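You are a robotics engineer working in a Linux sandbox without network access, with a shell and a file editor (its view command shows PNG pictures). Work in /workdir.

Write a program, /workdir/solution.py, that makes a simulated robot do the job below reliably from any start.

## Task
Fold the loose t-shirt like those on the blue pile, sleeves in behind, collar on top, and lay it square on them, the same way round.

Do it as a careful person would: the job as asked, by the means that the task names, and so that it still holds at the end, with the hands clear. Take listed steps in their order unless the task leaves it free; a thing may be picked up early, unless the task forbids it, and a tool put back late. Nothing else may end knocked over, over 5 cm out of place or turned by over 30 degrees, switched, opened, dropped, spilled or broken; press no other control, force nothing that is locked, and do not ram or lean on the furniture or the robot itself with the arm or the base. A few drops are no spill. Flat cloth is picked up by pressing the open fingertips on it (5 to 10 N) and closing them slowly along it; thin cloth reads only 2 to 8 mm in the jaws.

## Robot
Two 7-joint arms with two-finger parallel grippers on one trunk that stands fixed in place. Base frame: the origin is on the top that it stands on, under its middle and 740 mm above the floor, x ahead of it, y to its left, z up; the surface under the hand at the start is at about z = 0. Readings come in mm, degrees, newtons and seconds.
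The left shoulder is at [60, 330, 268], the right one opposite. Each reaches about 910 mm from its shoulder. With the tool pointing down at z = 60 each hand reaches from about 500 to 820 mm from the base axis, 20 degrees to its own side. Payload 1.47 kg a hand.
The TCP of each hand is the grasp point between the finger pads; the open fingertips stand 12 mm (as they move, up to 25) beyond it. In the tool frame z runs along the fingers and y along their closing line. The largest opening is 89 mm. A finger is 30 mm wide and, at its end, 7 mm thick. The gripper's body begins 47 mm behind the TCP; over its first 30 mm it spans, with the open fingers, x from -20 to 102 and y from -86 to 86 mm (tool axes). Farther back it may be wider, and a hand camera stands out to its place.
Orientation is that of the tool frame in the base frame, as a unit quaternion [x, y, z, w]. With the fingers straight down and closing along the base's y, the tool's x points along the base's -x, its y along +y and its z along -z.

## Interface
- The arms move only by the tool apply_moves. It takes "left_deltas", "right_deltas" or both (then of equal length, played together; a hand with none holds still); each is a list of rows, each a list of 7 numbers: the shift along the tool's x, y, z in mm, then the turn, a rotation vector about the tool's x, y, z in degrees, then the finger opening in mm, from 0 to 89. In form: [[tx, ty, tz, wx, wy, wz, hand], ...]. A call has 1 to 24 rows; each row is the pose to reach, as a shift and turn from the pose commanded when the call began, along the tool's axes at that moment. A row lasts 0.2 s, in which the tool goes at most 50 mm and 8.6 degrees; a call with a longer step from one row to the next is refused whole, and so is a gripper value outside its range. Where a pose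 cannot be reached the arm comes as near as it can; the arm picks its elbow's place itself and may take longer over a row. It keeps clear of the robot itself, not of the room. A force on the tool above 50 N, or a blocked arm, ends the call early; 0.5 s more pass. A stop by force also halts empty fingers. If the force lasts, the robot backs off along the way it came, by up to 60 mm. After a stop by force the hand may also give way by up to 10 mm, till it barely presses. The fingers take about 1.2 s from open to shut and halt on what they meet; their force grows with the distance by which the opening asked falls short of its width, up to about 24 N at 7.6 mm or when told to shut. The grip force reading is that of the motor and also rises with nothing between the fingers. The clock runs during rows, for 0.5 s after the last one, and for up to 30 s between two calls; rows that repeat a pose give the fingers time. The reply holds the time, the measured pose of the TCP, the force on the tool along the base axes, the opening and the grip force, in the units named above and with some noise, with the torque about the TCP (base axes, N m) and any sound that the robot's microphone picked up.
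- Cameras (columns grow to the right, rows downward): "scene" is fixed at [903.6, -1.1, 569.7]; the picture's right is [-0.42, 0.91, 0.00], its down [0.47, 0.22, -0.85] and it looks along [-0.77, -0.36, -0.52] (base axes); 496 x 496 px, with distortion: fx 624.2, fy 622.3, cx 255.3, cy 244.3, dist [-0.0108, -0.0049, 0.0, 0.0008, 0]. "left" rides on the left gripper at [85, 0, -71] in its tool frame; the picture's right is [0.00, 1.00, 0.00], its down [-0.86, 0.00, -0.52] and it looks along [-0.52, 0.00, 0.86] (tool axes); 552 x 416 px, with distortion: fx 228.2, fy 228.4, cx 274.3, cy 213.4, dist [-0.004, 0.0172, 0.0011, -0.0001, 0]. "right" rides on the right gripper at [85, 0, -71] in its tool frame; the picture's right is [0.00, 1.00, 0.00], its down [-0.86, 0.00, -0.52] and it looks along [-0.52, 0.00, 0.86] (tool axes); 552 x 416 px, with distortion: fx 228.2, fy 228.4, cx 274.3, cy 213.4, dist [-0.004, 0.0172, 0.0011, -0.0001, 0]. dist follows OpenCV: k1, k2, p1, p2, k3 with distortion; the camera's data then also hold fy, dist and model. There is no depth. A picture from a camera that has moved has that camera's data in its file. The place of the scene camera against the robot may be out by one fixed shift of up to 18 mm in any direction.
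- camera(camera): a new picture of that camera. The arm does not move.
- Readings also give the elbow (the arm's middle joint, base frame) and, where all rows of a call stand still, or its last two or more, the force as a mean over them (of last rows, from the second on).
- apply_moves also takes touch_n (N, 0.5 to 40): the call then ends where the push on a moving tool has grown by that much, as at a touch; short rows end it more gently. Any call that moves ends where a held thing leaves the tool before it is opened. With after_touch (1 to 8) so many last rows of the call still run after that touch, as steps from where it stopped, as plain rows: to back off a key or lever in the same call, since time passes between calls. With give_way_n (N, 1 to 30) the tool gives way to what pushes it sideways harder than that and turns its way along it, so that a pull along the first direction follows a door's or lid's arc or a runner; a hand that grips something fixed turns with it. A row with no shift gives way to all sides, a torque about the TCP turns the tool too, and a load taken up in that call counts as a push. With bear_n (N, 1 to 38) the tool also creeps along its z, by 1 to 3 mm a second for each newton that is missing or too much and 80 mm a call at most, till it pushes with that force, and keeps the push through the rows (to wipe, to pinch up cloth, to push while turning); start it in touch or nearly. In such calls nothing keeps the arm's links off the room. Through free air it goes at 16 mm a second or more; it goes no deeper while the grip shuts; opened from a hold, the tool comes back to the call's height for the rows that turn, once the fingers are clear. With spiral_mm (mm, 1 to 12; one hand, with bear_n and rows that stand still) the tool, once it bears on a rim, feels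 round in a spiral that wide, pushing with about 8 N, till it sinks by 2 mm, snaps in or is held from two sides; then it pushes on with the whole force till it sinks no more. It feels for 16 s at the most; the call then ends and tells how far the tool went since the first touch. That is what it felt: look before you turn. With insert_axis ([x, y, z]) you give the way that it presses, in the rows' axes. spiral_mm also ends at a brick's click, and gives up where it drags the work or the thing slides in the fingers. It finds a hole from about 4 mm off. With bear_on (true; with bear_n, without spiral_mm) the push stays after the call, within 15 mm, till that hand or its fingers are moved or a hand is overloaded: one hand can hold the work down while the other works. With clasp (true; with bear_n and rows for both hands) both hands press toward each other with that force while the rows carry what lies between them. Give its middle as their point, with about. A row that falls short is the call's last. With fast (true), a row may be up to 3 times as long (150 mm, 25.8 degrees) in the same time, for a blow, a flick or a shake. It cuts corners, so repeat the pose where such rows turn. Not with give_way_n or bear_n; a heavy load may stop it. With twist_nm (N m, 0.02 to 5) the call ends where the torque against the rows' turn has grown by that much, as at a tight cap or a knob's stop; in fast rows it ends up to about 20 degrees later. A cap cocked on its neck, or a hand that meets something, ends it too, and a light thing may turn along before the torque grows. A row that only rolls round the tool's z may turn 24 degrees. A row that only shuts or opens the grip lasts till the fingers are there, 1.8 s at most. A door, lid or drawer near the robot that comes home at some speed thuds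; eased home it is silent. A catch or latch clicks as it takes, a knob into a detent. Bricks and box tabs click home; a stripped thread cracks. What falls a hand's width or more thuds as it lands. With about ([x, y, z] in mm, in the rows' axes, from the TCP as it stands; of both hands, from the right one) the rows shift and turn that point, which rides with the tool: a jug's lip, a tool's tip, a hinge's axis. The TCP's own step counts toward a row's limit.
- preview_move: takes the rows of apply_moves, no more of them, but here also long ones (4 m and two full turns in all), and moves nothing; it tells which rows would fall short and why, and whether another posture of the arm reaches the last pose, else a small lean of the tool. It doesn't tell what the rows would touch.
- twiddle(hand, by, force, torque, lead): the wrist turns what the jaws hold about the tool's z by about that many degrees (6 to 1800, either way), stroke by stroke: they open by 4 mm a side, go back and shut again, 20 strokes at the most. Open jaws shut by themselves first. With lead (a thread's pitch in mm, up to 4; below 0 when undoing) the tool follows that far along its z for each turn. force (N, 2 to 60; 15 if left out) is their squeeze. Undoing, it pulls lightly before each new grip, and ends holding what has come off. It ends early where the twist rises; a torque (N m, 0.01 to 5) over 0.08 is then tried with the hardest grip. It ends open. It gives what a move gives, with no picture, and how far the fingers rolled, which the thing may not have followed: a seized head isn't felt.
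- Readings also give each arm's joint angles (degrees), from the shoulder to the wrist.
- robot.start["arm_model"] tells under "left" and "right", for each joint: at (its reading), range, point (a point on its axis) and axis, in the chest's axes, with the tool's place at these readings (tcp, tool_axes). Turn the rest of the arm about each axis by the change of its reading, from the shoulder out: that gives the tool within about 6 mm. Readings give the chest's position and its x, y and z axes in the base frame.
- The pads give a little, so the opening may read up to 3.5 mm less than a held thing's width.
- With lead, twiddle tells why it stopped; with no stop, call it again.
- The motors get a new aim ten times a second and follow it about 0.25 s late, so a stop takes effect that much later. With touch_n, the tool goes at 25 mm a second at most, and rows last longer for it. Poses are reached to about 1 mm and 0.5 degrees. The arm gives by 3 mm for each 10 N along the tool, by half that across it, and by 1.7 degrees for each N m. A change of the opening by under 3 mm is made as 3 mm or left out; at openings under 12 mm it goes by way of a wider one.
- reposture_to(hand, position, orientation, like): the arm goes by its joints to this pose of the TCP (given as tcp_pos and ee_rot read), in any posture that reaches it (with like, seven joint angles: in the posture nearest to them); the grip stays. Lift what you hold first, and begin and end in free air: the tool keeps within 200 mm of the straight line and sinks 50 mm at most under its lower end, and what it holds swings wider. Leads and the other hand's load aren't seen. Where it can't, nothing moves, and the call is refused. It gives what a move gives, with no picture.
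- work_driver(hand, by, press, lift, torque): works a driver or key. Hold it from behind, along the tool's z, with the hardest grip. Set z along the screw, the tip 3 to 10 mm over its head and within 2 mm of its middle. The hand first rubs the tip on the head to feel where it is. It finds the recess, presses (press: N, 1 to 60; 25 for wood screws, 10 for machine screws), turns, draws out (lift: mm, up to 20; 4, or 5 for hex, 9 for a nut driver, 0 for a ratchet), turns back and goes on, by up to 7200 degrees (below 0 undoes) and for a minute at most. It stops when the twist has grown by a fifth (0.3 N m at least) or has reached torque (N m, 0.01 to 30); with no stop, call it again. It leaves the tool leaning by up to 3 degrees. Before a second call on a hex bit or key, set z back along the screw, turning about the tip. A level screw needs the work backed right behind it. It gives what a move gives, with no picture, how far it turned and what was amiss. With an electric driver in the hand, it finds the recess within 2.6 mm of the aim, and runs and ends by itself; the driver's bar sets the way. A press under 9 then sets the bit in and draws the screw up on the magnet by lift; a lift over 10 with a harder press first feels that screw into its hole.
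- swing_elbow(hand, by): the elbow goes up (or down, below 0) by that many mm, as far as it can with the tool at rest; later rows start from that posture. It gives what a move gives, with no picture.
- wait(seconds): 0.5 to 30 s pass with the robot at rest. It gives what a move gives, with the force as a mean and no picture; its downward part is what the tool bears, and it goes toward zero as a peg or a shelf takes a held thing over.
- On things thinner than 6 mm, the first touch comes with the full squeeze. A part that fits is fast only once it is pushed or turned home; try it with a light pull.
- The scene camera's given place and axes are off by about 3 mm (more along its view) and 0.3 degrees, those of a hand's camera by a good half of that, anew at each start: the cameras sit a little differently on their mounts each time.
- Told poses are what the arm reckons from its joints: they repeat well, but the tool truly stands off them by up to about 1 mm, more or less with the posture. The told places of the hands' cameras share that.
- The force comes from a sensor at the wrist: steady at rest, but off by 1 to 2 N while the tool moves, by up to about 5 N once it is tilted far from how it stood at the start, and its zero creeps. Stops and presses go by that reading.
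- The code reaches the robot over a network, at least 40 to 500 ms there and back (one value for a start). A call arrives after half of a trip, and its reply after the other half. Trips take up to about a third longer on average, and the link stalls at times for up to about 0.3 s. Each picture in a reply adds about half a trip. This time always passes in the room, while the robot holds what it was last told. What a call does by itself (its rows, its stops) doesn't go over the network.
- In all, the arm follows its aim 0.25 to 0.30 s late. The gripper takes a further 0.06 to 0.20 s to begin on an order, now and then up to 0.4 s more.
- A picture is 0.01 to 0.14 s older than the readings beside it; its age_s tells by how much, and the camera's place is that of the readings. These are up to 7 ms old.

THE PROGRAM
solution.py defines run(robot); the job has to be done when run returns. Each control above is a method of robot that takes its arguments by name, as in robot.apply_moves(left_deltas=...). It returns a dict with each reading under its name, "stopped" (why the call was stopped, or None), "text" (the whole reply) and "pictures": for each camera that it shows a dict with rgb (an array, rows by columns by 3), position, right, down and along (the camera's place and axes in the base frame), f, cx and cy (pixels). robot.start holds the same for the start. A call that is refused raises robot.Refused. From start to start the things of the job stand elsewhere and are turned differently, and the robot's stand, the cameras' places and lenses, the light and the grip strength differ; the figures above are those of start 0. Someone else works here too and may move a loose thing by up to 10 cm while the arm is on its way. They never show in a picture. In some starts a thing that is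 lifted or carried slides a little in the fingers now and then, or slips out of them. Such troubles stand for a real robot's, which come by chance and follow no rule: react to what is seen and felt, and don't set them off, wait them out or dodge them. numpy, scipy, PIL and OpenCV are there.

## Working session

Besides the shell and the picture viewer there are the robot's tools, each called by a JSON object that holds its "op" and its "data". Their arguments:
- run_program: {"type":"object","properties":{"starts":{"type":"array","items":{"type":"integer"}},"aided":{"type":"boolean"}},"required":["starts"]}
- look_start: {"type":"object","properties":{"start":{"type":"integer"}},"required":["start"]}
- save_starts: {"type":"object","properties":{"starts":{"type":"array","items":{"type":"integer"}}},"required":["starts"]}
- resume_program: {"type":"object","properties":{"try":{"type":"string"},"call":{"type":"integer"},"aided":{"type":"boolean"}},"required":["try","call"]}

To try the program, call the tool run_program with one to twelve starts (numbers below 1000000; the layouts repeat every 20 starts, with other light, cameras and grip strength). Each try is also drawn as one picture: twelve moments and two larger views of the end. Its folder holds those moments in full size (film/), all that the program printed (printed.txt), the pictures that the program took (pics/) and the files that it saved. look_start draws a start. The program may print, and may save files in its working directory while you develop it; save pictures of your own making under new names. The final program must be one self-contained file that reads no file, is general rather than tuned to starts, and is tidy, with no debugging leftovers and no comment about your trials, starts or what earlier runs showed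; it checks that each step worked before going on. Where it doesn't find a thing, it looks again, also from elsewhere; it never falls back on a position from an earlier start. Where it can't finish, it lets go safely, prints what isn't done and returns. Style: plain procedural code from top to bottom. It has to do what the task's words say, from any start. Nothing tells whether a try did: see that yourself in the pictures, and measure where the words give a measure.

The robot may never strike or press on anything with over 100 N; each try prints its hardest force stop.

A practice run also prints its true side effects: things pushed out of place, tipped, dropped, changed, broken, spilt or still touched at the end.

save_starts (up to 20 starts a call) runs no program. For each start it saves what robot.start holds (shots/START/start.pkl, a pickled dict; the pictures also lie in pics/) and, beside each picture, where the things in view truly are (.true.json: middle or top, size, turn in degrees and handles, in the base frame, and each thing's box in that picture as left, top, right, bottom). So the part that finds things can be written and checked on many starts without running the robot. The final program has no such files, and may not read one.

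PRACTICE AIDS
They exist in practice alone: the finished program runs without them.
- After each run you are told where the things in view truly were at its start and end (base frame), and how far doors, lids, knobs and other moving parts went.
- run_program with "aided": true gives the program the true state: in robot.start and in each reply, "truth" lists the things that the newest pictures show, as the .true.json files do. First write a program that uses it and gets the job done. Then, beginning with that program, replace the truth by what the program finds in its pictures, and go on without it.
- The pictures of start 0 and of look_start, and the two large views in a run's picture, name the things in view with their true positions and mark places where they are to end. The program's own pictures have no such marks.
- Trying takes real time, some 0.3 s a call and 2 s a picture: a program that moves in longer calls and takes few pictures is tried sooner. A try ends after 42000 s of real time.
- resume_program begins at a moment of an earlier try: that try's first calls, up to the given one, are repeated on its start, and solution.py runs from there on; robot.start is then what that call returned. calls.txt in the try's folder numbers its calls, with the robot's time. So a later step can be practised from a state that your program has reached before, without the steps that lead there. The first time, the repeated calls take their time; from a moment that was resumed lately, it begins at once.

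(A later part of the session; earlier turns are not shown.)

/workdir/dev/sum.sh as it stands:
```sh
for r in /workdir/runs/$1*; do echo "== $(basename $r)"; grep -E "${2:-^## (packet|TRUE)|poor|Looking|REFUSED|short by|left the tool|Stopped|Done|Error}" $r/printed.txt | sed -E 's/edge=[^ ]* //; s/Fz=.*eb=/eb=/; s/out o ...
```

{"op": "run_program", "data": {"starts": [100,106,109,112,115,53], "aided": true}}

```text
start 100: the program ran to its end; ended at 160 s after 79 calls; force stops 0; side effects: none; picture: runs/033_start100/film.png
truly, at the start (base frame, mm): blue t-shirt middle [471.0, -385.0, 2.0], its own corners (two of the hem, then the upper outer ends) [[465.0, -670.0, 2.0], [198.0, -471.0, 2.0], [337.0, -142.0, 3.0], [741.0, -445.0, 3.0]], the middle of its top edge [592.0, -223.0, 2.0], 100% lying open; folded blue t-shirt middle [166.0, -94.0, 31.0], turned 136.0 degrees; folded blue t-shirt middle [152.0, -97.0, 10.0], turned 134.0 degrees
truly, at the end (base frame, mm): blue t-shirt middle [507.0, -398.0, 6.0], its own corners (two of the hem, then the upper outer ends) [[448.0, -599.0, 21.0], [358.0, -555.0, 20.0], [609.0, -319.0, 21.0], [547.0, -269.0, 6.0]], the middle of its top edge [618.0, -239.0, 2.0], 53% lying open
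q=[-21, -16, -9, 172, -6, 24, -84] eb=-209  
 57 pinch         t=113.1 r (520,-115,2.7) Fz=1.9 w=25.5 gf=0.0 q=[-20, -14, -9, 172, -6, 22, -84] eb=-206 stopped in row 3 (right hand): the force on the tool changed by as muc 
 58 pinch         t=115.5 r (530,-112,1.8) Fz=6.3 w=2.5 gf=27.1 q=[-20, -11, -9, 170, -5, 21, -84] eb=-202  
 59 fold_edge     t=117.9 r (647,-134,10.5) Fz=0.6 w=2.5 gf=28.2 q=[-25, 18, -18, 130, 22, 54, -71] eb=-160  
 60 let_go        t=121.6 r (679,-158,71.6) Fz=-0.3 w=30.5 gf=0.0 q=[-18, 0, -22, 141, 0, 39, -51] eb=-186  
 61 take_posture  t=123.6 r (674,-75,169.4) Fz=0.2 w=88.5 gf=0.0 q=[-12, -9, -16, 132, -3, 56, -37] eb=-199  
 62 take_posture  t=125.6 r (659,169,394.8) Fz=0.5 w=88.5 gf=0.2 q=[-1, 4, -6, 83, 10, 85, -52] eb=-143  
## o=(681,-153) hd=56.6 fit=1.6 v=-3..441 top=33.0 15:-88/74 65:-89/77 115:-91/81 165:-91/85 215:-92/88 265:-93/89 315:-96/91 365:-102/94 415:-95/91
SAVED strip call 64 t 125.6
 65 press         t=130.0 r (728,-63,47.7) Fz=0.3 w=44.0 gf=0.1 q=[-12, 15, -17, 127, 7, 39, -1] eb=-137  
 66 press         t=132.4 r (716,41,46.7) Fz=0.0 w=44.0 gf=0.0 q=[-4, 19, -13, 122, 6, 40, 12] eb=-107  
 67 press         t=134.8 r (700,142,46.6) Fz=0.4 w=44.0 gf=0.0 q=[3, 25, -10, 111, 6, 44, 22] eb=-71  
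 68 press         t=137.3 r (683,239,46.8) Fz=0.3 w=44.0 gf=0.1 q=[8, 34, -8, 97, 6, 50, 31] eb=-30  
 69 press         t=139.8 r (613,175,52.4) Fz=-0.1 w=44.0 gf=0.1 q=[11, 18, -9, 122, 4, 41, 33] eb=-81  
 70 press         t=142.0 r (624,122,51.4) Fz=-0.2 w=44.0 gf=0.0 q=[7, 13, -10, 128, 4, 39, 27] eb=-104  
 71 press         t=144.7 r (512,204,47.6) Fz=0.2 w=44.0 gf=0.0 q=[19, 12, -4, 130, 2, 38, 47] eb=-91  
 72 press         t=147.1 r (543,110,47.0) Fz=0.0 w=44.0 gf=0.0 q=[12, 3, -9, 142, 1, 34, 36] eb=-139  
 73 press         t=149.7 r (567,10,46.7) Fz=0.0 w=44.0 gf=0.1 q=[5, -5, -16, 152, -3, 33, 25] eb=-182  
 74 press         t=152.2 r (589,-90,47.6) Fz=0.0 w=44.0 gf=0.1 q=[-4, -10, -24, 157, -8, 33, 12] eb=-211  
 75 press         t=154.1 r (588,-90,47.1) Fz=-0.1 w=44.0 gf=0.0 q=[-4, -11, -25, 157, -8, 33, 13] eb=-213  
 76 take_posture  t=155.7 r (608,-25,169.8) Fz=-0.3 w=88.8 gf=0.1 q=[3, -18, -20, 140, -7, 58, 21] eb=-234  
 77 take_posture  t=158.3 r (665,167,395.0) Fz=0.2 w=88.8 gf=0.1 q=[-3, 5, -4, 81, 10, 86, -53] eb=-141  
## o=(679,-151) hd=54.7 fit=1.4 v=2..440 top=30.0 15:-90/76 65:-91/79 115:-93/84 165:-93/88 215:-94/90 265:-94/89 315:-97/92 365:-102/93 415:-93/87
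SAVED make_strip call 79 t 158.3

start 106: the program ran to its end; ended at 143 s after 79 calls; force stops 0; side effects: none; picture: runs/033_start106/film.png
truly, at the start (base frame, mm): blue t-shirt middle [476.0, -437.0, 2.0], its own corners (two of the hem, then the upper outer ends) [[360.0, -697.0, 2.0], [192.0, -410.0, 2.0], [448.0, -161.0, 3.0], [703.0, -597.0, 3.0]], the middle of its top edge [651.0, -334.0, 2.0], 100% lying open; folded blue t-shirt middle [220.0, -66.0, 31.0], turned 152.0 degrees; folded blue t-shirt middle [211.0, -75.0, 10.0], turned 149.0 degrees
truly, at the end (base frame, mm): blue t-shirt middle [530.0, -454.0, 7.0], its own corners (two of the hem, then the upper outer ends) [[397.0, -622.0, 19.0], [330.0, -549.0, 14.0], [656.0, -409.0, 12.0], [607.0, -391.0, 17.0]], the middle of its top edge [692.0, -344.0, 2.0], 54% lying open
25.5 gf=0.1 q=[-31, -15, 13, 171, 9, 24, -72] eb=-186  
 57 pinch         t=94.0 r (511,-84,2.5) Fz=1.9 w=25.5 gf=0.0 q=[-31, -13, 13, 172, 8, 21, -72] eb=-183 stopped in row 3 (right hand): the force on the tool changed by as muc 
 58 pinch         t=96.1 r (522,-84,1.9) Fz=5.7 w=2.7 gf=28.0 q=[-32, -11, 13, 170, 7, 21, -72] eb=-181  
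 59 fold_edge     t=100.1 r (618,-150,11.1) Fz=0.2 w=2.7 gf=27.7 q=[-44, 9, -4, 142, 26, 46, -57] eb=-192  
 60 let_go        t=103.6 r (639,-184,71.2) Fz=0.0 w=29.7 gf=0.1 q=[-39, -7, -5, 149, -1, 38, -30] eb=-195  
 61 take_posture  t=105.5 r (642,-103,169.4) Fz=0.2 w=88.8 gf=0.0 q=[-33, -16, 2, 139, 0, 56, -19] eb=-195  
 62 take_posture  t=107.3 r (652,144,394.7) Fz=0.4 w=88.8 gf=0.0 q=[-18, 0, 9, 88, 10, 85, -54] eb=-159  
## o=(643,-181) hd=34.2 fit=2.4 v=-3..445 top=38.0 15:-87/87 65:-88/90 115:-87/91 165:-87/91 215:-88/92 265:-90/93 315:-90/96 365:-88/98 415:-90/98
SAVED strip call 64 t 107.3
 65 press         t=112.2 r (735,-116,47.6) Fz=0.0 w=44.1 gf=0.0 q=[-30, 13, -6, 129, 2, 38, 18] eb=-166  
 66 press         t=115.2 r (757,-18,46.5) Fz=0.5 w=44.1 gf=0.1 q=[-22, 20, -4, 118, 2, 41, 29] eb=-134  
 67 press         t=117.5 r (778,86,46.1) Fz=0.2 w=43.5 gf=0.1 q=[-14, 30, -2, 102, 1, 47, 39] eb=-92  
 68 press         t=120.4 r (802,182,49.1) Fz=0.4 w=43.5 gf=0.0 q=[-9, 43, -1, 80, 2, 56, 45] eb=-51  
 69 press         t=123.4 r (707,150,51.6) Fz=0.2 w=43.5 gf=0.1 q=[-5, 26, -2, 109, 1, 45, 49] eb=-78  
 70 press         t=125.3 r (695,97,51.6) Fz=0.1 w=43.5 gf=0.0 q=[-8, 19, -3, 119, 2, 42, 44] eb=-104  
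 71 press         t=128.5 r (634,213,47.3) Fz=0.1 w=43.5 gf=0.0 q=[2, 25, 2, 111, -1, 44, 60] eb=-66  
 72 press         t=131.4 r (621,117,47.6) Fz=0.0 w=43.5 gf=0.0 q=[-3, 13, -1, 129, 0, 38, 52] eb=-113  
 73 press         t=133.6 r (603,14,46.6) Fz=0.1 w=43.5 gf=0.0 q=[-8, 1, -5, 146, 0, 33, 42] eb=-161  
 74 press         t=135.8 r (584,-87,46.8) Fz=0.2 w=43.5 gf=0.0 q=[-14, -10, -13, 158, -4, 33, 32] eb=-202  
 75 press         t=137.3 r (585,-88,47.3) Fz=0.0 w=43.5 gf=0.0 q=[-14, -10, -13, 158, -5, 33, 33] eb=-203  
 76 take_posture  t=139.5 r (603,-32,169.3) Fz=0.2 w=88.8 gf=0.2 q=[-11, -18, -7, 141, -3, 57, 39] eb=-221  
 77 take_posture  t=142.1 r (658,140,394.4) Fz=-0.1 w=88.8 gf=0.1 q=[-10, 1, 1, 87, 10, 85, -54] eb=-158  
## o=(647,-175) hd=33.5 fit=1.4 v=2..443 top=30.0 15:-88/89 65:-87/92 115:-89/93 165:-90/93 215:-91/93 265:-91/93 315:-90/96 365:-88/100 415:-87/98
SAVED make_strip call 79 t 142.1

start 109: the program ran to its end; ended at 180 s after 79 calls; force stops 0; side effects: none; picture: runs/033_start109/film.png
truly, at the start (base frame, mm): blue t-shirt middle [484.0, -398.0, 2.0], its own corners (two of the hem, then the upper outer ends) [[409.0, -673.0, 2.0], [200.0, -414.0, 2.0], [415.0, -129.0, 3.0], [732.0, -522.0, 3.0]], the middle of its top edge [642.0, -270.0, 2.0], 100% lying open; folded blue t-shirt middle [209.0, -87.0, 31.0], turned 123.0 degrees; folded blue t-shirt middle [194.0, -83.0, 10.0], turned 120.0 degrees
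truly, at the end (base frame, mm): blue t-shirt middle [533.0, -408.0, 6.0], its own corners (two of the hem, then the upper outer ends) [[387.0, -563.0, 14.0], [347.0, -532.0, 16.0], [653.0, -354.0, 13.0], [587.0, -286.0, 10.0]], the middle of its top edge [681.0, -280.0, 2.0], 54% lying open
15, -15, -4, 172, -3, 23, -70] eb=-206  
 57 pinch         t=119.3 r (507,-74,1.8) Fz=2.4 w=26.0 gf=0.0 q=[-15, -13, -4, 172, -3, 21, -70] eb=-201 stopped in row 3 (right hand): the force on the tool changed by as muc 
 58 pinch         t=126.3 r (519,-72,1.5) Fz=7.3 w=3.6 gf=3.3 q=[-14, -10, -5, 169, -2, 21, -71] eb=-195  
 59 fold_edge     t=131.3 r (620,-124,10.9) Fz=-1.3 w=3.6 gf=3.6 q=[-23, 12, -20, 139, 28, 48, -62] eb=-168  
 60 let_go        t=135.2 r (646,-154,71.1) Fz=0.1 w=29.6 gf=0.1 q=[-18, -6, -22, 147, -4, 38, -33] eb=-199  
 61 take_posture  t=137.3 r (647,-71,170.4) Fz=-0.3 w=88.8 gf=0.1 q=[-13, -13, -14, 136, -4, 57, -21] eb=-211  
 62 take_posture  t=139.7 r (647,178,394.9) Fz=-0.5 w=88.8 gf=0.0 q=[0, 4, -5, 84, 10, 85, -50] eb=-144  
## o=(650,-149) hd=42.9 fit=1.5 v=-0..446 top=31.0 15:-93/72 65:-95/77 115:-93/80 165:-93/82 215:-93/83 265:-94/85 315:-96/88 365:-98/89 415:-99/87
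SAVED strip call 64 t 139.7
 65 press         t=145.2 r (721,-72,47.7) Fz=-0.1 w=43.9 gf=0.1 q=[-13, 13, -17, 130, 6, 38, 12] eb=-144  
 66 press         t=148.5 r (726,32,46.6) Fz=0.0 w=43.9 gf=0.1 q=[-6, 20, -13, 120, 6, 41, 24] eb=-108  
 67 press         t=151.2 r (733,135,47.0) Fz=-0.1 w=43.9 gf=0.1 q=[0, 29, -10, 105, 7, 46, 33] eb=-66  
 68 press         t=153.9 r (741,234,46.6) Fz=-0.1 w=43.9 gf=0.2 q=[4, 41, -9, 85, 7, 55, 40] eb=-21  
 69 press         t=157.4 r (662,188,52.3) Fz=-0.1 w=43.9 gf=0.0 q=[8, 25, -9, 111, 6, 45, 43] eb=-60  
 70 press         t=159.8 r (659,134,52.0) Fz=0.1 w=43.9 gf=0.1 q=[6, 19, -11, 120, 5, 41, 38] eb=-87  
 71 press         t=162.5 r (577,239,46.5) Fz=-0.2 w=43.9 gf=0.0 q=[16, 23, -7, 115, 4, 43, 55] eb=-52  
 72 press         t=165.2 r (576,141,47.3) Fz=-0.1 w=43.9 gf=0.1 q=[12, 10, -10, 133, 3, 37, 48] eb=-108  
 73 press         t=167.8 r (576,38,47.2) Fz=-0.4 w=43.9 gf=0.0 q=[7, -1, -15, 148, 0, 33, 40] eb=-164  
 74 press         t=170.4 r (570,-65,47.3) Fz=-0.3 w=43.9 gf=0.1 q=[-1, -12, -22, 158, -8, 33, 31] eb=-214  
 75 press         t=172.4 r (571,-65,47.4) Fz=0.0 w=43.9 gf=0.0 q=[-1, -12, -22, 159, -8, 33, 32] eb=-214  
 76 take_posture  t=175.1 r (591,-6,169.0) Fz=-0.2 w=88.8 gf=0.1 q=[2, -19, -15, 141, -6, 57, 38] eb=-233  
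 77 take_posture  t=177.9 r (653,176,394.5) Fz=-0.8 w=88.8 gf=0.1 q=[-2, 4, -4, 83, 10, 85, -51] eb=-144  
## o=(654,-144) hd=42.1 fit=1.1 v=-1..444 top=25.0 15:-95/77 65:-95/80 115:-95/82 165:-94/82 215:-94/82 265:-94/84 315:-97/87 365:-101/92 415:-97/92
SAVED make_strip call 79 t 177.9

start 112: the program ran to its end; ended at 175 s after 79 calls; force stops 0; side effects: none; picture: runs/033_start112/film.png
truly, at the start (base frame, mm): blue t-shirt middle [469.0, -439.0, 2.0], its own corners (two of the hem, then the upper outer ends) [[390.0, -713.0, 2.0], [184.0, -452.0, 2.0], [402.0, -170.0, 3.0], [715.0, -566.0, 3.0]], the middle of its top edge [628.0, -313.0, 2.0], 100% lying open; folded blue t-shirt middle [244.0, -24.0, 31.0], turned 142.0 degrees; folded blue t-shirt middle [233.0, -33.0, 10.0], turned 140.0 degrees
truly, at the end (base frame, mm): blue t-shirt middle [514.0, -464.0, 6.0], its own corners (two of the hem, then the upper outer ends) [[375.0, -634.0, 11.0], [331.0, -586.0, 9.0], [638.0, -422.0, 17.0], [582.0, -353.0, 9.0]], the middle of its top edge [661.0, -336.0, 2.0], 53% lying open
f=0.1 q=[-36, -15, 9, 171, 6, 24, -79] eb=-187  
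 57 pinch         t=118.0 r (523,-116,2.5) Fz=2.0 w=25.7 gf=0.0 q=[-36, -13, 9, 172, 6, 21, -79] eb=-185 stopped in row 3 (right hand): the force on the tool changed by as muc 
 58 pinch         t=124.9 r (534,-115,1.8) Fz=6.9 w=4.7 gf=5.4 q=[-36, -11, 9, 170, 5, 21, -79] eb=-184  
 59 fold_edge     t=129.1 r (636,-178,10.8) Fz=0.3 w=4.3 gf=4.5 q=[-46, 13, -6, 136, 21, 50, -62] eb=-197  
 60 let_go        t=132.8 r (661,-209,71.0) Fz=0.3 w=30.4 gf=0.2 q=[-40, -3, -8, 144, -1, 39, -41] eb=-194  
 61 take_posture  t=135.0 r (663,-128,169.2) Fz=-0.3 w=88.7 gf=0.1 q=[-34, -12, -2, 136, -1, 57, -29] eb=-195  
 62 take_posture  t=137.0 r (665,122,394.6) Fz=0.3 w=88.7 gf=0.0 q=[-19, 0, 7, 88, 10, 86, -57] eb=-162  
## o=(664,-205) hd=40.5 fit=1.9 v=-0..444 top=24.0 15:-85/89 65:-86/92 115:-85/92 165:-85/92 215:-85/93 265:-88/94 315:-92/96 365:-94/100 415:-98/102
SAVED strip call 64 t 137.0
 65 press         t=142.2 r (750,-132,47.2) Fz=-0.1 w=44.0 gf=0.1 q=[-30, 15, -8, 126, 4, 39, 9] eb=-166  
 66 press         t=144.6 r (759,-28,46.2) Fz=0.8 w=44.0 gf=0.1 q=[-21, 20, -5, 119, 3, 41, 21] eb=-134  
 67 press         t=147.2 r (768,74,47.6) Fz=0.2 w=44.0 gf=0.0 q=[-14, 28, -3, 106, 2, 46, 31] eb=-99  
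 68 press         t=149.9 r (783,171,46.8) Fz=0.1 w=44.0 gf=0.0 q=[-9, 39, -1, 87, 0, 53, 40] eb=-58  
 69 press         t=153.1 r (691,130,52.5) Fz=0.5 w=44.0 gf=0.1 q=[-6, 22, -1, 115, 0, 43, 42] eb=-93  
 70 press         t=155.4 r (686,75,52.1) Fz=0.2 w=44.0 gf=0.1 q=[-9, 16, -3, 124, 1, 40, 37] eb=-117  
 71 press         t=158.0 r (611,185,46.4) Fz=0.4 w=44.0 gf=0.1 q=[2, 19, 1, 120, -1, 41, 54] eb=-83  
 72 press         t=160.6 r (609,87,47.6) Fz=0.4 w=44.0 gf=0.0 q=[-6, 8, 1, 136, 0, 36, 44] eb=-132  
 73 press         t=163.1 r (605,-17,47.1) Fz=0.4 w=44.0 gf=0.0 q=[-12, -2, -5, 148, 0, 33, 33] eb=-172  
 74 press         t=165.6 r (597,-119,47.8) Fz=0.0 w=44.0 gf=0.0 q=[-19, -10, -14, 157, -4, 33, 20] eb=-202  
 75 press         t=168.0 r (597,-119,46.6) Fz=0.5 w=44.0 gf=0.0 q=[-19, -10, -14, 157, -5, 32, 21] eb=-202  
 76 take_posture  t=170.4 r (615,-60,168.6) Fz=0.2 w=88.7 gf=0.1 q=[-16, -18, -8, 141, -3, 57, 28] eb=-218  
 77 take_posture  t=173.2 r (670,119,394.1) Fz=0.4 w=88.7 gf=0.1 q=[-13, 0, 1, 87, 10, 86, -57] eb=-161  
## o=(668,-201) hd=39.6 fit=0.9 v=2..443 top=24.0 15:-87/88 65:-86/92 115:-86/93 165:-85/93 215:-86/93 265:-90/94 315:-92/97 365:-96/101 415:-98/99
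SAVED make_strip call 79 t 173.2

start 115: the program ran to its end; ended at 162 s after 81 calls; force stops 0; side effects: none; picture: runs/033_start115/film.png
truly, at the start (base frame, mm): blue t-shirt middle [492.0, -379.0, 2.0], its own corners (two of the hem, then the upper outer ends) [[487.0, -665.0, 2.0], [220.0, -466.0, 2.0], [357.0, -137.0, 3.0], [763.0, -438.0, 3.0]], the middle of its top edge [612.0, -217.0, 2.0], 100% lying open; folded blue t-shirt middle [196.0, -85.0, 31.0], turned 134.0 degrees; folded blue t-shirt middle [182.0, -86.0, 10.0], turned 131.0 degrees
truly, at the end (base frame, mm): blue t-shirt middle [504.0, -381.0, 6.0], its own corners (two of the hem, then the upper outer ends) [[405.0, -580.0, 15.0], [350.0, -533.0, 19.0], [606.0, -291.0, 20.0], [548.0, -260.0, 7.0]], the middle of its top edge [623.0, -226.0, 2.0], 54% lying open
-12, -20, -18, 175, -15, 24, -79] eb=-233  
 59 pinch         t=112.4 r (504,-111,2.2) Fz=1.9 w=26.0 gf=0.1 q=[-12, -17, -18, 175, -15, 22, -79] eb=-226 stopped in row 3 (right hand): the force on the tool changed by as muc 
 60 pinch         t=119.0 r (514,-108,1.7) Fz=6.7 w=3.1 gf=8.3 q=[-10, -14, -20, 172, -13, 22, -81] eb=-219  
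 61 fold_edge     t=122.9 r (623,-126,11.4) Fz=0.3 w=3.1 gf=7.7 q=[-13, 14, -30, 136, 27, 52, -71] eb=-151  
 62 let_go        t=126.3 r (655,-151,71.7) Fz=-0.3 w=30.1 gf=0.1 q=[-6, -5, -33, 146, -4, 38, -44] eb=-201  
 63 take_posture  t=128.2 r (651,-68,169.1) Fz=0.0 w=88.7 gf=0.1 q=[-2, -13, -24, 136, -6, 56, -29] eb=-220  
 64 take_posture  t=130.8 r (638,178,394.1) Fz=0.1 w=88.7 gf=0.1 q=[0, 2, -5, 85, 10, 85, -50] eb=-148  
## o=(651,-146) hd=53.0 fit=0.8 v=-2..441 top=32.0 15:-85/89 65:-86/88 115:-86/89 165:-88/89 215:-90/89 265:-91/89 315:-92/92 365:-99/95 415:-90/93
SAVED strip call 66 t 130.8
 67 press         t=134.3 r (716,-58,48.8) Fz=0.4 w=44.3 gf=0.1 q=[-12, 12, -16, 130, 6, 38, 5] eb=-142  
 68 press         t=136.5 r (702,45,46.1) Fz=-0.4 w=43.7 gf=0.1 q=[-4, 17, -12, 124, 5, 40, 17] eb=-111  
 69 press         t=138.7 r (689,147,47.6) Fz=-0.2 w=43.7 gf=0.1 q=[3, 24, -9, 112, 5, 44, 28] eb=-73  
 70 press         t=140.9 r (681,244,47.2) Fz=0.3 w=43.7 gf=0.0 q=[8, 34, -7, 97, 5, 49, 36] eb=-30  
 71 press         t=143.9 r (605,185,51.8) Fz=0.1 w=43.7 gf=0.1 q=[11, 18, -7, 121, 3, 41, 38] eb=-78  
 72 press         t=145.9 r (612,131,52.7) Fz=0.1 w=43.7 gf=0.0 q=[8, 12, -9, 129, 3, 39, 33] eb=-105  
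 73 press         t=148.3 r (505,219,46.3) Fz=-0.1 w=43.7 gf=0.0 q=[19, 14, -3, 128, 1, 38, 52] eb=-83  
 74 press         t=150.4 r (533,124,46.7) Fz=-0.1 w=43.7 gf=0.2 q=[13, 4, -7, 142, 1, 34, 42] eb=-133  
 75 press         t=152.6 r (550,24,48.5) Fz=0.1 w=43.7 gf=0.0 q=[6, -6, -14, 153, -2, 33, 32] eb=-185  
 76 press         t=154.8 r (567,-77,46.6) Fz=-0.1 w=43.7 gf=0.0 q=[-3, -13, -22, 160, -9, 33, 20] eb=-220  
 77 press         t=156.4 r (566,-78,47.1) Fz=0.0 w=43.7 gf=0.1 q=[-3, -14, -22, 160, -10, 33, 20] eb=-221  
 78 take_posture  t=157.9 r (585,-13,170.3) Fz=-0.2 w=88.7 gf=0.0 q=[3, -21, -17, 142, -7, 58, 28] eb=-243  
 79 take_posture  t=161.0 r (640,177,395.3) Fz=-0.1 w=88.7 gf=0.2 q=[-2, 2, -2, 85, 9, 85, -50] eb=-149  
## o=(655,-142) hd=52.5 fit=1.5 v=3..440 top=30.0 15:-87/88 65:-86/89 115:-88/91 165:-90/91 215:-92/91 265:-91/91 315:-91/94 365:-102/95 415:-90/89
SAVED make_strip call 81 t 161.0

start 53: the program ran to its end; ended at 172 s after 90 calls; force stops 0; side effects: none; picture: runs/033_start53/film.png
truly, at the start (base frame, mm): blue t-shirt middle [441.0, -434.0, 2.0], its own corners (two of the hem, then the upper outer ends) [[358.0, -707.0, 2.0], [156.0, -441.0, 2.0], [380.0, -164.0, 3.0], [685.0, -565.0, 3.0]], the middle of its top edge [603.0, -311.0, 2.0], 100% lying open; folded blue t-shirt middle [175.0, -93.0, 31.0], turned 134.0 degrees; folded blue t-shirt middle [161.0, -94.0, 10.0], turned 131.0 degrees
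truly, at the end (base frame, mm): blue t-shirt middle [509.0, -486.0, 7.0], its own corners (two of the hem, then the upper outer ends) [[353.0, -633.0, 14.0], [317.0, -596.0, 13.0], [633.0, -422.0, 17.0], [581.0, -378.0, 10.0]], the middle of its top edge [666.0, -369.0, 2.0], 53% lying open
 q=[-38, -16, 6, 172, 4, 24, -83] eb=-188  
 68 pinch         t=119.1 r (527,-137,2.4) Fz=1.9 w=25.2 gf=0.2 q=[-38, -13, 6, 172, 4, 21, -82] eb=-187 stopped in row 4 (right hand): the force on the tool changed by as muc 
 69 pinch         t=125.8 r (538,-137,2.0) Fz=5.1 w=3.1 gf=11.0 q=[-38, -11, 6, 170, 3, 21, -82] eb=-186  
 70 fold_edge     t=129.6 r (641,-199,11.4) Fz=0.7 w=3.1 gf=11.0 q=[-47, 14, -7, 134, 22, 50, -63] eb=-202  
 71 let_go        t=133.0 r (665,-230,71.2) Fz=0.1 w=30.0 gf=0.1 q=[-40, -2, -10, 143, -1, 39, -42] eb=-196  
 72 take_posture  t=134.8 r (667,-147,170.4) Fz=0.2 w=88.8 gf=0.1 q=[-35, -12, -4, 136, -1, 57, -30] eb=-196  
 73 take_posture  t=136.7 r (671,99,395.1) Fz=0.1 w=88.8 gf=0.0 q=[-19, -1, 5, 89, 10, 86, -60] eb=-167  
## o=(669,-227) hd=38.5 fit=1.9 v=-4..447 top=33.0 15:-89/84 65:-89/84 115:-88/88 165:-88/90 215:-89/91 265:-89/93 315:-88/96 365:-94/100 415:-82/102
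SAVED strip call 75 t 136.7
 76 press         t=141.6 r (753,-153,46.8) Fz=0.2 w=44.4 gf=0.0 q=[-36, 15, -5, 126, 2, 38, 9] eb=-175  
 77 press         t=144.6 r (768,-54,46.0) Fz=0.1 w=43.2 gf=0.1 q=[-27, 20, -2, 118, 1, 42, 21] eb=-146  
 78 press         t=147.7 r (782,51,47.3) Fz=0.0 w=43.2 gf=0.0 q=[-19, 28, -1, 106, 0, 46, 32] eb=-110  
 79 press         t=149.9 r (803,148,47.6) Fz=0.5 w=43.6 gf=0.1 q=[-14, 40, 2, 86, -2, 54, 40] eb=-70  
 80 press         t=152.3 r (706,109,50.8) Fz=0.2 w=43.2 gf=0.0 q=[-12, 22, 2, 115, 0, 42, 42] eb=-104  
 81 press         t=154.3 r (701,55,52.0) Fz=0.3 w=43.2 gf=0.0 q=[-15, 16, 0, 123, 0, 40, 36] eb=-124  
 82 press         t=156.7 r (626,169,46.8) Fz=0.2 w=43.2 gf=0.0 q=[-2, 19, 3, 120, -2, 41, 54] eb=-91  
 83 press         t=159.1 r (625,68,46.3) Fz=0.2 w=43.2 gf=0.0 q=[-11, 8, 2, 136, 0, 36, 43] eb=-137  
 84 press         t=162.2 r (614,-34,47.8) Fz=0.1 w=43.2 gf=0.1 q=[-17, -2, -3, 148, 0, 33, 31] eb=-173  
 85 press         t=164.4 r (601,-138,47.4) Fz=0.1 w=43.6 gf=0.1 q=[-24, -10, -12, 157, -3, 33, 18] eb=-201  
 86 press         t=166.8 r (602,-139,46.5) Fz=0.3 w=43.2 gf=0.0 q=[-24, -9, -13, 156, -4, 33, 19] eb=-200  
 87 take_posture  t=168.4 r (621,-80,170.5) Fz=0.1 w=88.3 gf=0.0 q=[-20, -19, -6, 141, -3, 57, 27] eb=-215  
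 88 take_posture  t=170.9 r (678,97,395.3) Fz=0.3 w=88.3 gf=0.1 q=[-19, 0, 4, 88, 10, 86, -60] eb=-166  
## o=(670,-222) hd=37.0 fit=1.0 v=2..445 top=30.0 15:-91/83 65:-91/87 115:-88/90 165:-89/91 215:-89/92 265:-90/92 315:-88/96 365:-98/101 415:-82/102
SAVED make_strip call 90 t 170.9
```

```bash
cd /workdir; sh dev/sum.sh 033 '^## o|Looking|Stopped' | cut -c1-170; python3 dev/w.py 033_100:zR-1 033_106:zR-1 033_109:zR-1 033_112:zR-1 033_115:zR-1 033_53:zR-1 cols=3
```

```text
== 033_start100
## o=(635,-166) hd=53.0 fit=0.0 v=-1..446 top=8.0 15:-162/164 65:-163/164 115:-164/163 165:-164/164 215:-163/164 265:-216/215 315:-247/246 365:-218/219 415:-118/120
## o=(636,-166) hd=53.1 fit=0.7 v=0..445 top=8.0 15:-162/163 65:-162/164 115:-163/163 165:-163/163 215:-163/163 265:-215/214 315:-246/245 365:-216/219 415:-118/119
## o=(640,-162) hd=53.6 fit=0.5 v=-2..444 top=32.0 15:-162/101 65:-162/116 115:-163/80 165:-163/82 215:-163/84 265:-214/86 315:-246/90 365:-215/95 415:-119/93
## o=(639,-162) hd=53.5 fit=0.4 v=0..444 top=33.0 15:-162/74 65:-162/78 115:-163/81 165:-163/84 215:-163/86 265:-215/86 315:-248/90 365:-215/95 415:-118/94
## o=(639,-161) hd=53.3 fit=1.2 v=1..442 top=33.0 15:-106/71 65:-146/76 115:-111/81 165:-90/85 215:-92/88 265:-93/89 315:-96/91 365:-101/94 415:-97/91
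## o=(674,-153) hd=55.6 fit=2.1 v=2..441 top=33.0 15:-76/67 65:-158/73 115:-123/81 165:-91/87 215:-90/90 265:-91/91 315:-95/92 365:-104/94 415:-90/90
## o=(681,-153) hd=56.6 fit=1.6 v=-3..441 top=33.0 15:-88/74 65:-89/77 115:-91/81 165:-91/85 215:-92/88 265:-93/89 315:-96/91 365:-102/94 415:-95/91
## o=(679,-151) hd=54.7 fit=1.4 v=2..440 top=30.0 15:-90/76 65:-91/79 115:-93/84 165:-93/88 215:-94/90 265:-94/89 315:-97/92 365:-102/93 415:-93/87
== 033_start106
## o=(587,-197) hd=30.5 fit=0.0 v=-1..449 top=8.0 15:-166/164 65:-165/164 115:-166/164 165:-165/165 215:-165/165 265:-214/216 315:-245/248 365:-226/224 415:-130/129
## o=(588,-195) hd=30.5 fit=0.7 v=0..449 top=8.0 15:-165/163 65:-165/164 115:-165/164 165:-165/164 215:-164/164 265:-213/216 315:-244/248 365:-224/224 415:-128/128
## o=(589,-195) hd=30.7 fit=0.5 v=-2..448 top=35.0 15:-164/117 65:-165/112 115:-165/90 165:-165/90 215:-165/90 265:-213/91 315:-245/95 365:-223/98 415:-127/100
## o=(589,-196) hd=30.8 fit=0.4 v=1..448 top=35.0 15:-165/88 65:-165/90 115:-165/90 165:-165/91 215:-165/91 265:-213/91 315:-244/96 365:-224/98 415:-128/100
## o=(589,-195) hd=30.5 fit=1.1 v=-0..445 top=38.0 15:-106/86 65:-146/90 115:-107/91 165:-87/91 215:-88/92 265:-89/93 315:-90/96 365:-87/98 415:-88/99
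## o=(635,-176) hd=32.6 fit=2.4 v=1..444 top=37.0 15:-92/82 65:-156/88 115:-118/91 165:-90/94 215:-86/95 265:-88/96 315:-90/97 365:-92/97 415:-87/95
## o=(643,-181) hd=34.2 fit=2.4 v=-3..445 top=38.0 15:-87/87 65:-88/90 115:-87/91 165:-87/91 215:-88/92 265:-90/93 315:-90/96 365:-88/98 415:-90/98
## o=(647,-175) hd=33.5 fit=1.4 v=2..443 top=30.0 15:-88/89 65:-87/92 115:-89/93 165:-90/93 215:-91/93 265:-91/93 315:-90/96 365:-88/100 415:-87/98
== 033_start109
## o=(591,-167) hd=38.5 fit=0.0 v=-1..448 top=8.0 15:-164/165 65:-164/165 115:-164/165 165:-164/165 215:-165/165 265:-216/215 315:-248/246 365:-221/224 415:-126/126
## o=(592,-166) hd=38.5 fit=0.5 v=-1..448 top=8.0 15:-163/164 65:-164/164 115:-164/164 165:-164/164 215:-164/164 265:-216/214 315:-247/245 365:-221/224 415:-124/126
## o=(596,-164) hd=38.7 fit=0.6 v=-0..446 top=32.0 15:-162/103 65:-163/135 115:-164/94 165:-165/79 215:-165/80 265:-216/82 315:-247/85 365:-220/90 415:-123/89
Looking again: the right hand holds no cloth
## o=(596,-164) hd=38.7 fit=0.2 v=-1..447 top=27.0 15:-162/77 65:-163/80 115:-164/80 165:-165/80 215:-165/80 265:-216/82 315:-248/85 365:-220/89 415:-123/89
## o=(596,-164) hd=38.7 fit=1.1 v=-0..444 top=32.0 15:-112/75 65:-138/79 115:-103/81 165:-93/81 215:-94/82 265:-95/84 315:-98/86 365:-98/89 415:-97/87
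## o=(644,-147) hd=41.8 fit=2.6 v=-0..445 top=31.0 15:-92/68 65:-155/76 115:-116/81 165:-92/84 215:-90/86 265:-92/87 315:-97/88 365:-99/89 415:-97/84
## o=(650,-149) hd=42.9 fit=1.5 v=-0..446 top=31.0 15:-93/72 65:-95/77 115:-93/80 165:-93/82 215:-93/83 265:-94/85 315:-96/88 365:-98/89 415:-99/87
## o=(654,-144) hd=42.1 fit=1.1 v=-1..444 top=25.0 15:-95/77 65:-95/80 115:-95/82 165:-94/82 215:-94/82 265:-94/84 315:-97/87 365:-101/92 415:-97/92
== 033_start112
## o=(615,-210) hd=38.0 fit=0.0 v=-1..447 top=8.0 15:-163/164 65:-164/164 115:-164/164 165:-164/164 215:-164/164 265:-215/215 315:-246/246 365:-220/221 415:-123/122
## o=(615,-210) hd=38.1 fit=0.7 v=1..447 top=8.0 15:-163/163 65:-163/163 115:-164/163 165:-164/163 215:-163/163 265:-214/215 315:-244/246 365:-220/219 415:-121/122
## o=(619,-209) hd=38.3 fit=0.7 v=-1..446 top=31.0 15:-163/114 65:-164/125 115:-164/90 165:-164/89 215:-164/88 265:-212/89 315:-244/94 365:-218/99 415:-121/101
## o=(613,-212) hd=37.4 fit=0.6 v=1..446 top=24.0 15:-164/92 65:-163/93 115:-164/91 165:-164/90 215:-164/90 265:-212/92 315:-244/97 365:-218/102 415:-121/102
## o=(611,-212) hd=36.9 fit=1.1 v=2..443 top=25.0 15:-91/90 65:-149/93 115:-117/92 165:-84/91 215:-84/92 265:-86/92 315:-90/97 365:-94/101 415:-96/102
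## o=(657,-202) hd=39.3 fit=2.3 v=1..443 top=24.0 15:-71/83 65:-152/89 115:-127/92 165:-88/94 215:-82/95 265:-86/95 315:-91/97 365:-96/100 415:-98/100
## o=(664,-205) hd=40.5 fit=1.9 v=-0..444 top=24.0 15:-85/89 65:-86/92 115:-85/92 165:-85/92 215:-85/93 265:-88/94 315:-92/96 365:-94/100 415:-98/102
## o=(668,-201) hd=39.6 fit=0.9 v=2..443 top=24.0 15:-87/88 65:-86/92 115:-86/93 165:-85/93 215:-86/93 265:-90/94 315:-92/97 365:-96/101 415:-98/99
== 033_start115
## o=(649,-146) hd=53.5 fit=0.0 v=-1..445 top=8.0 15:-164/162 65:-164/163 115:-164/163 165:-164/163 215:-164/163 265:-215/217 315:-246/248 365:-218/216 415:-119/119
## o=(650,-145) hd=53.5 fit=0.7 v=0..445 top=8.0 15:-163/162 65:-164/162 115:-164/162 165:-164/163 215:-163/163 265:-214/215 315:-246/247 365:-218/215 415:-118/117
## o=(652,-144) hd=53.4 fit=0.6 v=-1..444 top=30.0 15:-163/112 65:-163/120 115:-163/88 165:-164/88 215:-164/87 265:-213/87 315:-246/91 365:-218/95 415:-118/93
Looking again: the right hand holds no cloth
## o=(652,-143) hd=53.5 fit=0.4 v=2..444 top=32.0 15:-163/102 65:-164/129 115:-164/87 165:-164/87 215:-164/88 265:-214/88 315:-244/91 365:-217/95 415:-118/93
## o=(649,-145) hd=52.8 fit=0.7 v=2..443 top=29.0 15:-162/90 65:-164/89 115:-164/90 165:-165/88 215:-164/88 265:-214/88 315:-245/92 365:-217/95 415:-116/92
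## o=(649,-145) hd=52.6 fit=1.2 v=3..441 top=32.0 15:-106/88 65:-144/87 115:-108/89 165:-89/89 215:-90/90 265:-91/90 315:-92/93 365:-99/95 415:-88/92
## o=(651,-146) hd=53.0 fit=0.8 v=-2..441 top=32.0 15:-85/89 65:-86/88 115:-86/89 165:-88/89 215:-90/89 265:-91/89 315:-92/92 365:-99/95 415:-90/93
## o=(655,-142) hd=52.5 fit=1.5 v=3..440 top=30.0 15:-87/88 65:-86/89 115:-88/91 165:-90/91 215:-92/91 265:-91/91 315:-91/94 365:-102/95 415:-90/89
== 033_start53
## o=(586,-231) hd=37.0 fit=0.0 v=-1..451 top=8.0 15:-165/166 65:-166/167 115:-166/166 165:-166/165 215:-166/166 265:-215/215 315:-248/246 365:-226/227 415:-133/135
## o=(586,-230) hd=37.0 fit=1.0 v=0..450 top=8.0 15:-164/165 65:-165/165 115:-165/165 165:-165/165 215:-165/165 265:-213/214 315:-246/246 365:-224/228 415:-132/131
## o=(587,-230) hd=36.8 fit=0.6 v=-0..450 top=31.0 15:-164/117 65:-164/131 115:-165/93 165:-165/91 215:-165/90 265:-214/90 315:-246/94 365:-223/99 415:-129/102
Looking again: the right hand holds no cloth
## o=(586,-227) hd=36.8 fit=0.2 v=1..449 top=31.0 15:-164/108 65:-165/130 115:-165/97 165:-165/92 215:-165/91 265:-215/91 315:-247/95 365:-222/100 415:-130/103
## o=(577,-235) hd=34.8 fit=0.9 v=0..448 top=22.0 15:-163/90 65:-164/87 115:-165/88 165:-166/88 215:-166/89 265:-213/91 315:-246/95 365:-225/101 415:-129/103
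## o=(575,-236) hd=34.6 fit=0.9 v=5..446 top=33.0 15:-104/88 65:-143/86 115:-106/89 165:-88/90 215:-88/91 265:-88/92 315:-87/96 365:-95/100 415:-82/101
## o=(661,-224) hd=37.1 fit=1.9 v=3..446 top=32.0 15:-69/76 65:-161/81 115:-123/88 165:-92/91 215:-86/93 265:-87/95 315:-87/96 365:-98/100 415:-82/100
## o=(669,-227) hd=38.5 fit=1.9 v=-4..447 top=33.0 15:-89/84 65:-89/84 115:-88/88 165:-88/90 215:-89/91 265:-89/93 315:-88/96 365:-94/100 415:-82/102
## o=(670,-222) hd=37.0 fit=1.0 v=2..445 top=30.0 15:-91/83 65:-91/87 115:-88/90 165:-89/91 215:-89/92 265:-90/92 315:-88/96 365:-98/101 415:-82/102
```

View /workdir/dev/v.png

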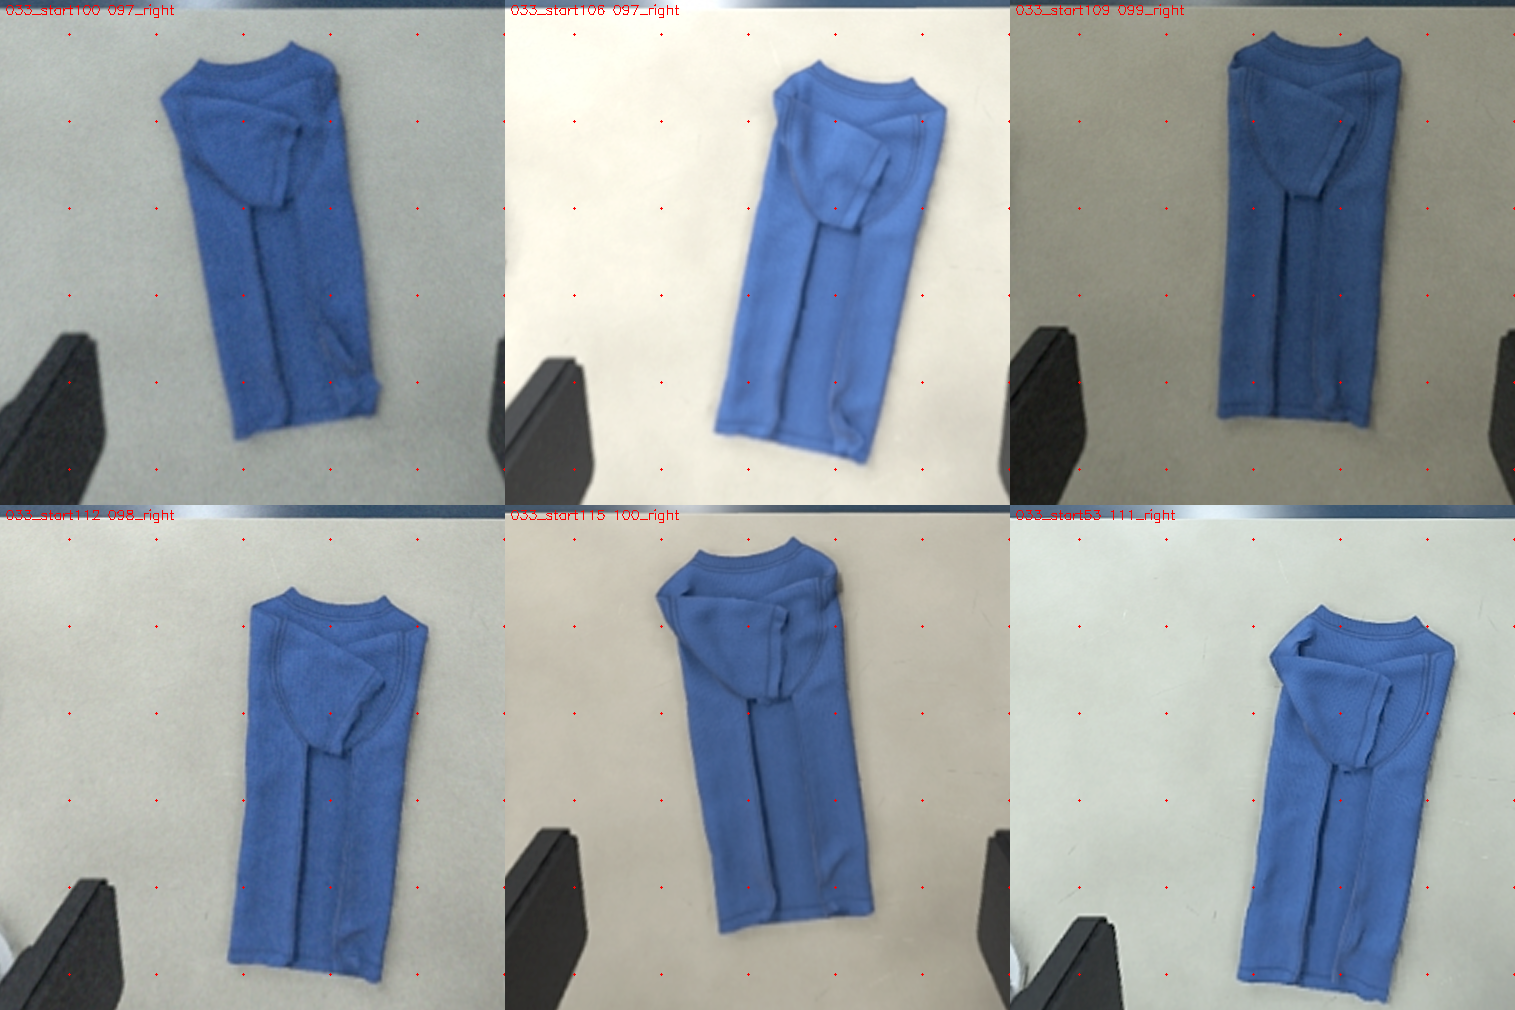

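```bash
cd /workdir; for s in 109 115 53 100; do echo == $s; grep -nE "pinch|fold_edge|edge offset|Looking|let_go" runs/033_start$s/printed.txt | sed -E 's/q=.*eb=/eb=/' | cut -c1-150 | sed -n 7,24p; done; ls runs/033_start115/pics | grep png | head -40
```

```text
== 109
17: 19 let_go        t=43.9 r (591,132,69.5) Fz=-0.1 w=29.6 gf=0.0 eb=-135  
21: 24 pinch         t=52.2 r (725,-117,48.5) Fz=-0.2 w=26.0 gf=0.0 eb=-172  
22:  edge offset 5.0 bare 0
23: 26 pinch         t=54.2 r (729,-119,9.3) Fz=0.3 w=26.0 gf=0.0 eb=-168  
24: 27 pinch         t=55.9 r (729,-119,2.9) Fz=1.8 w=26.0 gf=0.1 eb=-166 stopped in row 4 (right hand): the force on the tool changed by as muc 
25: 28 pinch         t=58.5 r (720,-117,1.6) Fz=7.3 w=1.6 gf=26.7 eb=-165  
26: 29 fold_edge     t=61.1 r (631,-145,10.7) Fz=0.6 w=0.8 gf=27.1 eb=-182  
27:Looking again: the right hand holds no cloth
32: 35 pinch         t=72.6 r (421,146,48.1) Fz=-0.1 w=32.0 gf=0.1 eb=-154  
33:  edge offset 3.5 bare 0
34: 37 pinch         t=74.6 r (418,143,9.4) Fz=0.3 w=32.0 gf=0.0 eb=-130  
35: 38 pinch         t=76.4 r (418,144,2.3) Fz=1.4 w=32.0 gf=0.1 eb=-125 stopped in row 4 (right hand): the force on the tool changed by as muc 
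36: 39 pinch         t=83.6 r (431,151,1.7) Fz=7.6 w=4.4 gf=6.7 eb=-120  
37: 40 fold_edge     t=87.0 r (636,142,15.3) Fz=-1.9 w=4.0 gf=5.3 eb=-112  
38: 41 let_go        t=90.9 r (671,122,75.3) Fz=0.0 w=30.0 gf=0.1 eb=-110  
49: 54 pinch         t=115.6 r (506,-75,50.8) Fz=-0.2 w=26.0 gf=0.0 eb=-235  
50:  edge offset -0.5 bare 0
51: 56 pinch         t=117.6 r (506,-75,8.7) Fz=0.0 w=26.0 gf=0.0 eb=-206  
== 115
17: 19 let_go        t=40.0 r (574,138,68.9) Fz=-0.1 w=29.4 gf=0.1 eb=-123  
21: 24 pinch         t=47.1 r (762,-81,50.0) Fz=0.0 w=26.4 gf=0.1 eb=-130  
22:  edge offset 1.5 bare 0
23: 26 pinch         t=48.2 r (765,-81,9.6) Fz=0.3 w=26.4 gf=0.0 eb=-120  
24: 27 pinch         t=49.7 r (765,-82,3.0) Fz=2.0 w=26.4 gf=0.1 eb=-120 stopped in row 4 (right hand): the force on the tool changed by as muc 
25: 28 pinch         t=52.2 r (754,-82,1.8) Fz=6.5 w=0.0 gf=22.0 eb=-120  
26:Looking again: the right hand holds no cloth
31: 34 pinch         t=63.8 r (764,-70,49.2) Fz=-0.3 w=26.0 gf=0.0 eb=-129  
32:  edge offset 1.5 bare 0
33: 36 pinch         t=64.9 r (767,-71,9.2) Fz=0.1 w=26.0 gf=0.1 eb=-119  
34: 37 pinch         t=66.4 r (767,-70,2.4) Fz=1.7 w=26.0 gf=0.0 eb=-117 stopped in row 4 (right hand): the force on the tool changed by as muc 
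35: 38 pinch         t=73.0 r (758,-71,1.8) Fz=6.6 w=1.9 gf=11.9 eb=-120  
36: 39 fold_edge     t=75.9 r (681,-117,9.9) Fz=0.9 w=1.9 gf=12.4 eb=-161  
37: 40 let_go        t=79.1 r (657,-149,69.9) Fz=0.0 w=30.1 gf=0.0 eb=-191  
41: 45 pinch         t=86.3 r (406,114,49.2) Fz=0.3 w=31.9 gf=0.1 eb=-182  
42:  edge offset 7.5 bare 0
43: 47 pinch         t=87.4 r (400,108,8.9) Fz=-0.1 w=31.9 gf=0.0 eb=-153  
44: 48 pinch         t=88.7 r (401,108,1.8) Fz=2.5 w=31.9 gf=0.5 eb=-146 stopped in row 3 (right hand): the force on the tool changed by as muc 
== 53
17: 19 let_go        t=40.2 r (593,68,70.3) Fz=0.1 w=30.4 gf=0.1 eb=-156  
21: 24 pinch         t=46.9 r (715,-198,48.4) Fz=-0.2 w=25.6 gf=0.1 eb=-192  
22:  edge offset 0.0 bare 0
23: 26 pinch         t=48.1 r (718,-197,8.5) Fz=0.4 w=25.6 gf=0.0 eb=-194  
24: 27 pinch         t=49.4 r (719,-197,2.9) Fz=2.0 w=25.6 gf=0.1 eb=-194 stopped in row 3 (right hand): the force on the tool changed by as muc 
25: 28 pinch         t=56.0 r (710,-195,2.0) Fz=6.9 w=1.2 gf=3.1 eb=-194  
26: 29 fold_edge     t=57.5 r (656,-205,33.6) Fz=0.1 w=0.0 gf=0.0 eb=-194 stopped in row 5 (right hand): the held thing left the tool; the comma 
27:Looking again: the right hand holds no cloth
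32: 35 pinch         t=67.0 r (712,-193,46.8) Fz=0.2 w=25.9 gf=0.0 eb=-192  
33:  edge offset 2.0 bare 0
34: 37 pinch         t=68.9 r (714,-195,9.4) Fz=0.3 w=25.9 gf=0.1 eb=-192  
35: 38 pinch         t=70.3 r (715,-194,2.9) Fz=1.7 w=25.9 gf=0.1 eb=-192 stopped in row 4 (right hand): the force on the tool changed by as muc 
36: 39 pinch         t=72.8 r (705,-191,1.9) Fz=6.2 w=2.9 gf=24.8 eb=-192  
37: 40 fold_edge     t=75.0 r (622,-208,11.1) Fz=1.2 w=2.9 gf=25.0 eb=-194  
38: 41 let_go        t=78.2 r (590,-232,71.1) Fz=0.2 w=30.0 gf=0.1 eb=-190  
42: 46 pinch         t=86.2 r (426,86,48.1) Fz=0.2 w=31.9 gf=0.1 eb=-179  
43:  edge offset 2.0 bare 0
44: 48 pinch         t=87.4 r (423,86,9.0) Fz=0.3 w=31.9 gf=0.1 eb=-155  
== 100
17: 19 let_go        t=45.8 r (562,121,71.0) Fz=0.1 w=29.7 gf=0.2 eb=-141  
21: 24 pinch         t=54.9 r (740,-94,49.0) Fz=0.3 w=31.6 gf=0.1 eb=-151  
22:  edge offset 1.5 bare 0
23: 26 pinch         t=56.5 r (739,-94,8.8) Fz=0.2 w=31.6 gf=0.0 eb=-142  
24: 27 pinch         t=58.0 r (740,-94,3.0) Fz=1.7 w=31.6 gf=0.1 eb=-140 stopped in row 3 (right hand): the force on the tool changed by as muc 
25: 28 pinch         t=60.6 r (728,-97,2.0) Fz=7.8 w=2.0 gf=27.9 eb=-144  
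26: 29 fold_edge     t=63.1 r (723,-97,11.0) Fz=0.4 w=1.7 gf=28.2 eb=-147  
27: 30 let_go        t=67.3 r (684,-103,70.4) Fz=-0.1 w=29.7 gf=0.0 eb=-175  
31: 35 pinch         t=76.2 r (394,93,50.5) Fz=-0.1 w=31.6 gf=0.0 eb=-205  
32:  edge offset 4.5 bare 0
33: 37 pinch         t=77.9 r (390,89,8.6) Fz=0.5 w=31.6 gf=0.1 eb=-168  
34: 38 pinch         t=79.4 r (390,90,2.5) Fz=2.1 w=31.9 gf=0.5 eb=-161 stopped in row 3 (right hand): the force on the tool changed by as muc 
35: 39 pinch         t=82.1 r (402,98,2.2) Fz=5.7 w=3.6 gf=27.4 eb=-152  
36: 40 fold_edge     t=85.5 r (597,143,15.4) Fz=0.4 w=3.6 gf=28.0 eb=-71  
37: 41 let_go        t=90.2 r (635,133,75.3) Fz=0.2 w=29.7 gf=0.0 eb=-105  
48: 54 pinch         t=109.8 r (520,-113,47.4) Fz=0.2 w=25.5 gf=0.0 eb=-231  
49:  edge offset 1.0 bare 0
50: 56 pinch         t=111.6 r (519,-116,8.8) Fz=0.3 w=25.5 gf=0.0 eb=-209  
000_left.png
000_right.png
000_scene.png
004_right.png
006_right.png
009_right.png
011_right.png
014_right.png
015_scene.png
017_right.png
028_right.png
029_scene.png
031_right.png
040_right.png
041_scene.png
043_right.png
054_right.png
055_scene.png
057_right.png
068_right.png
069_scene.png
071_right.png
082_right.png
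083_scene.png
100_right.png
101_scene.png
```

```bash
cd /workdir; python3 dev/w.py 033_109:zR6 033_115:zR6 033_53:zR6 033_100:zR6 033_109:R7 033_115:R7 033_53:R7 033_100:R7 cols=4 s=0.85
```

```text
(no output)
```

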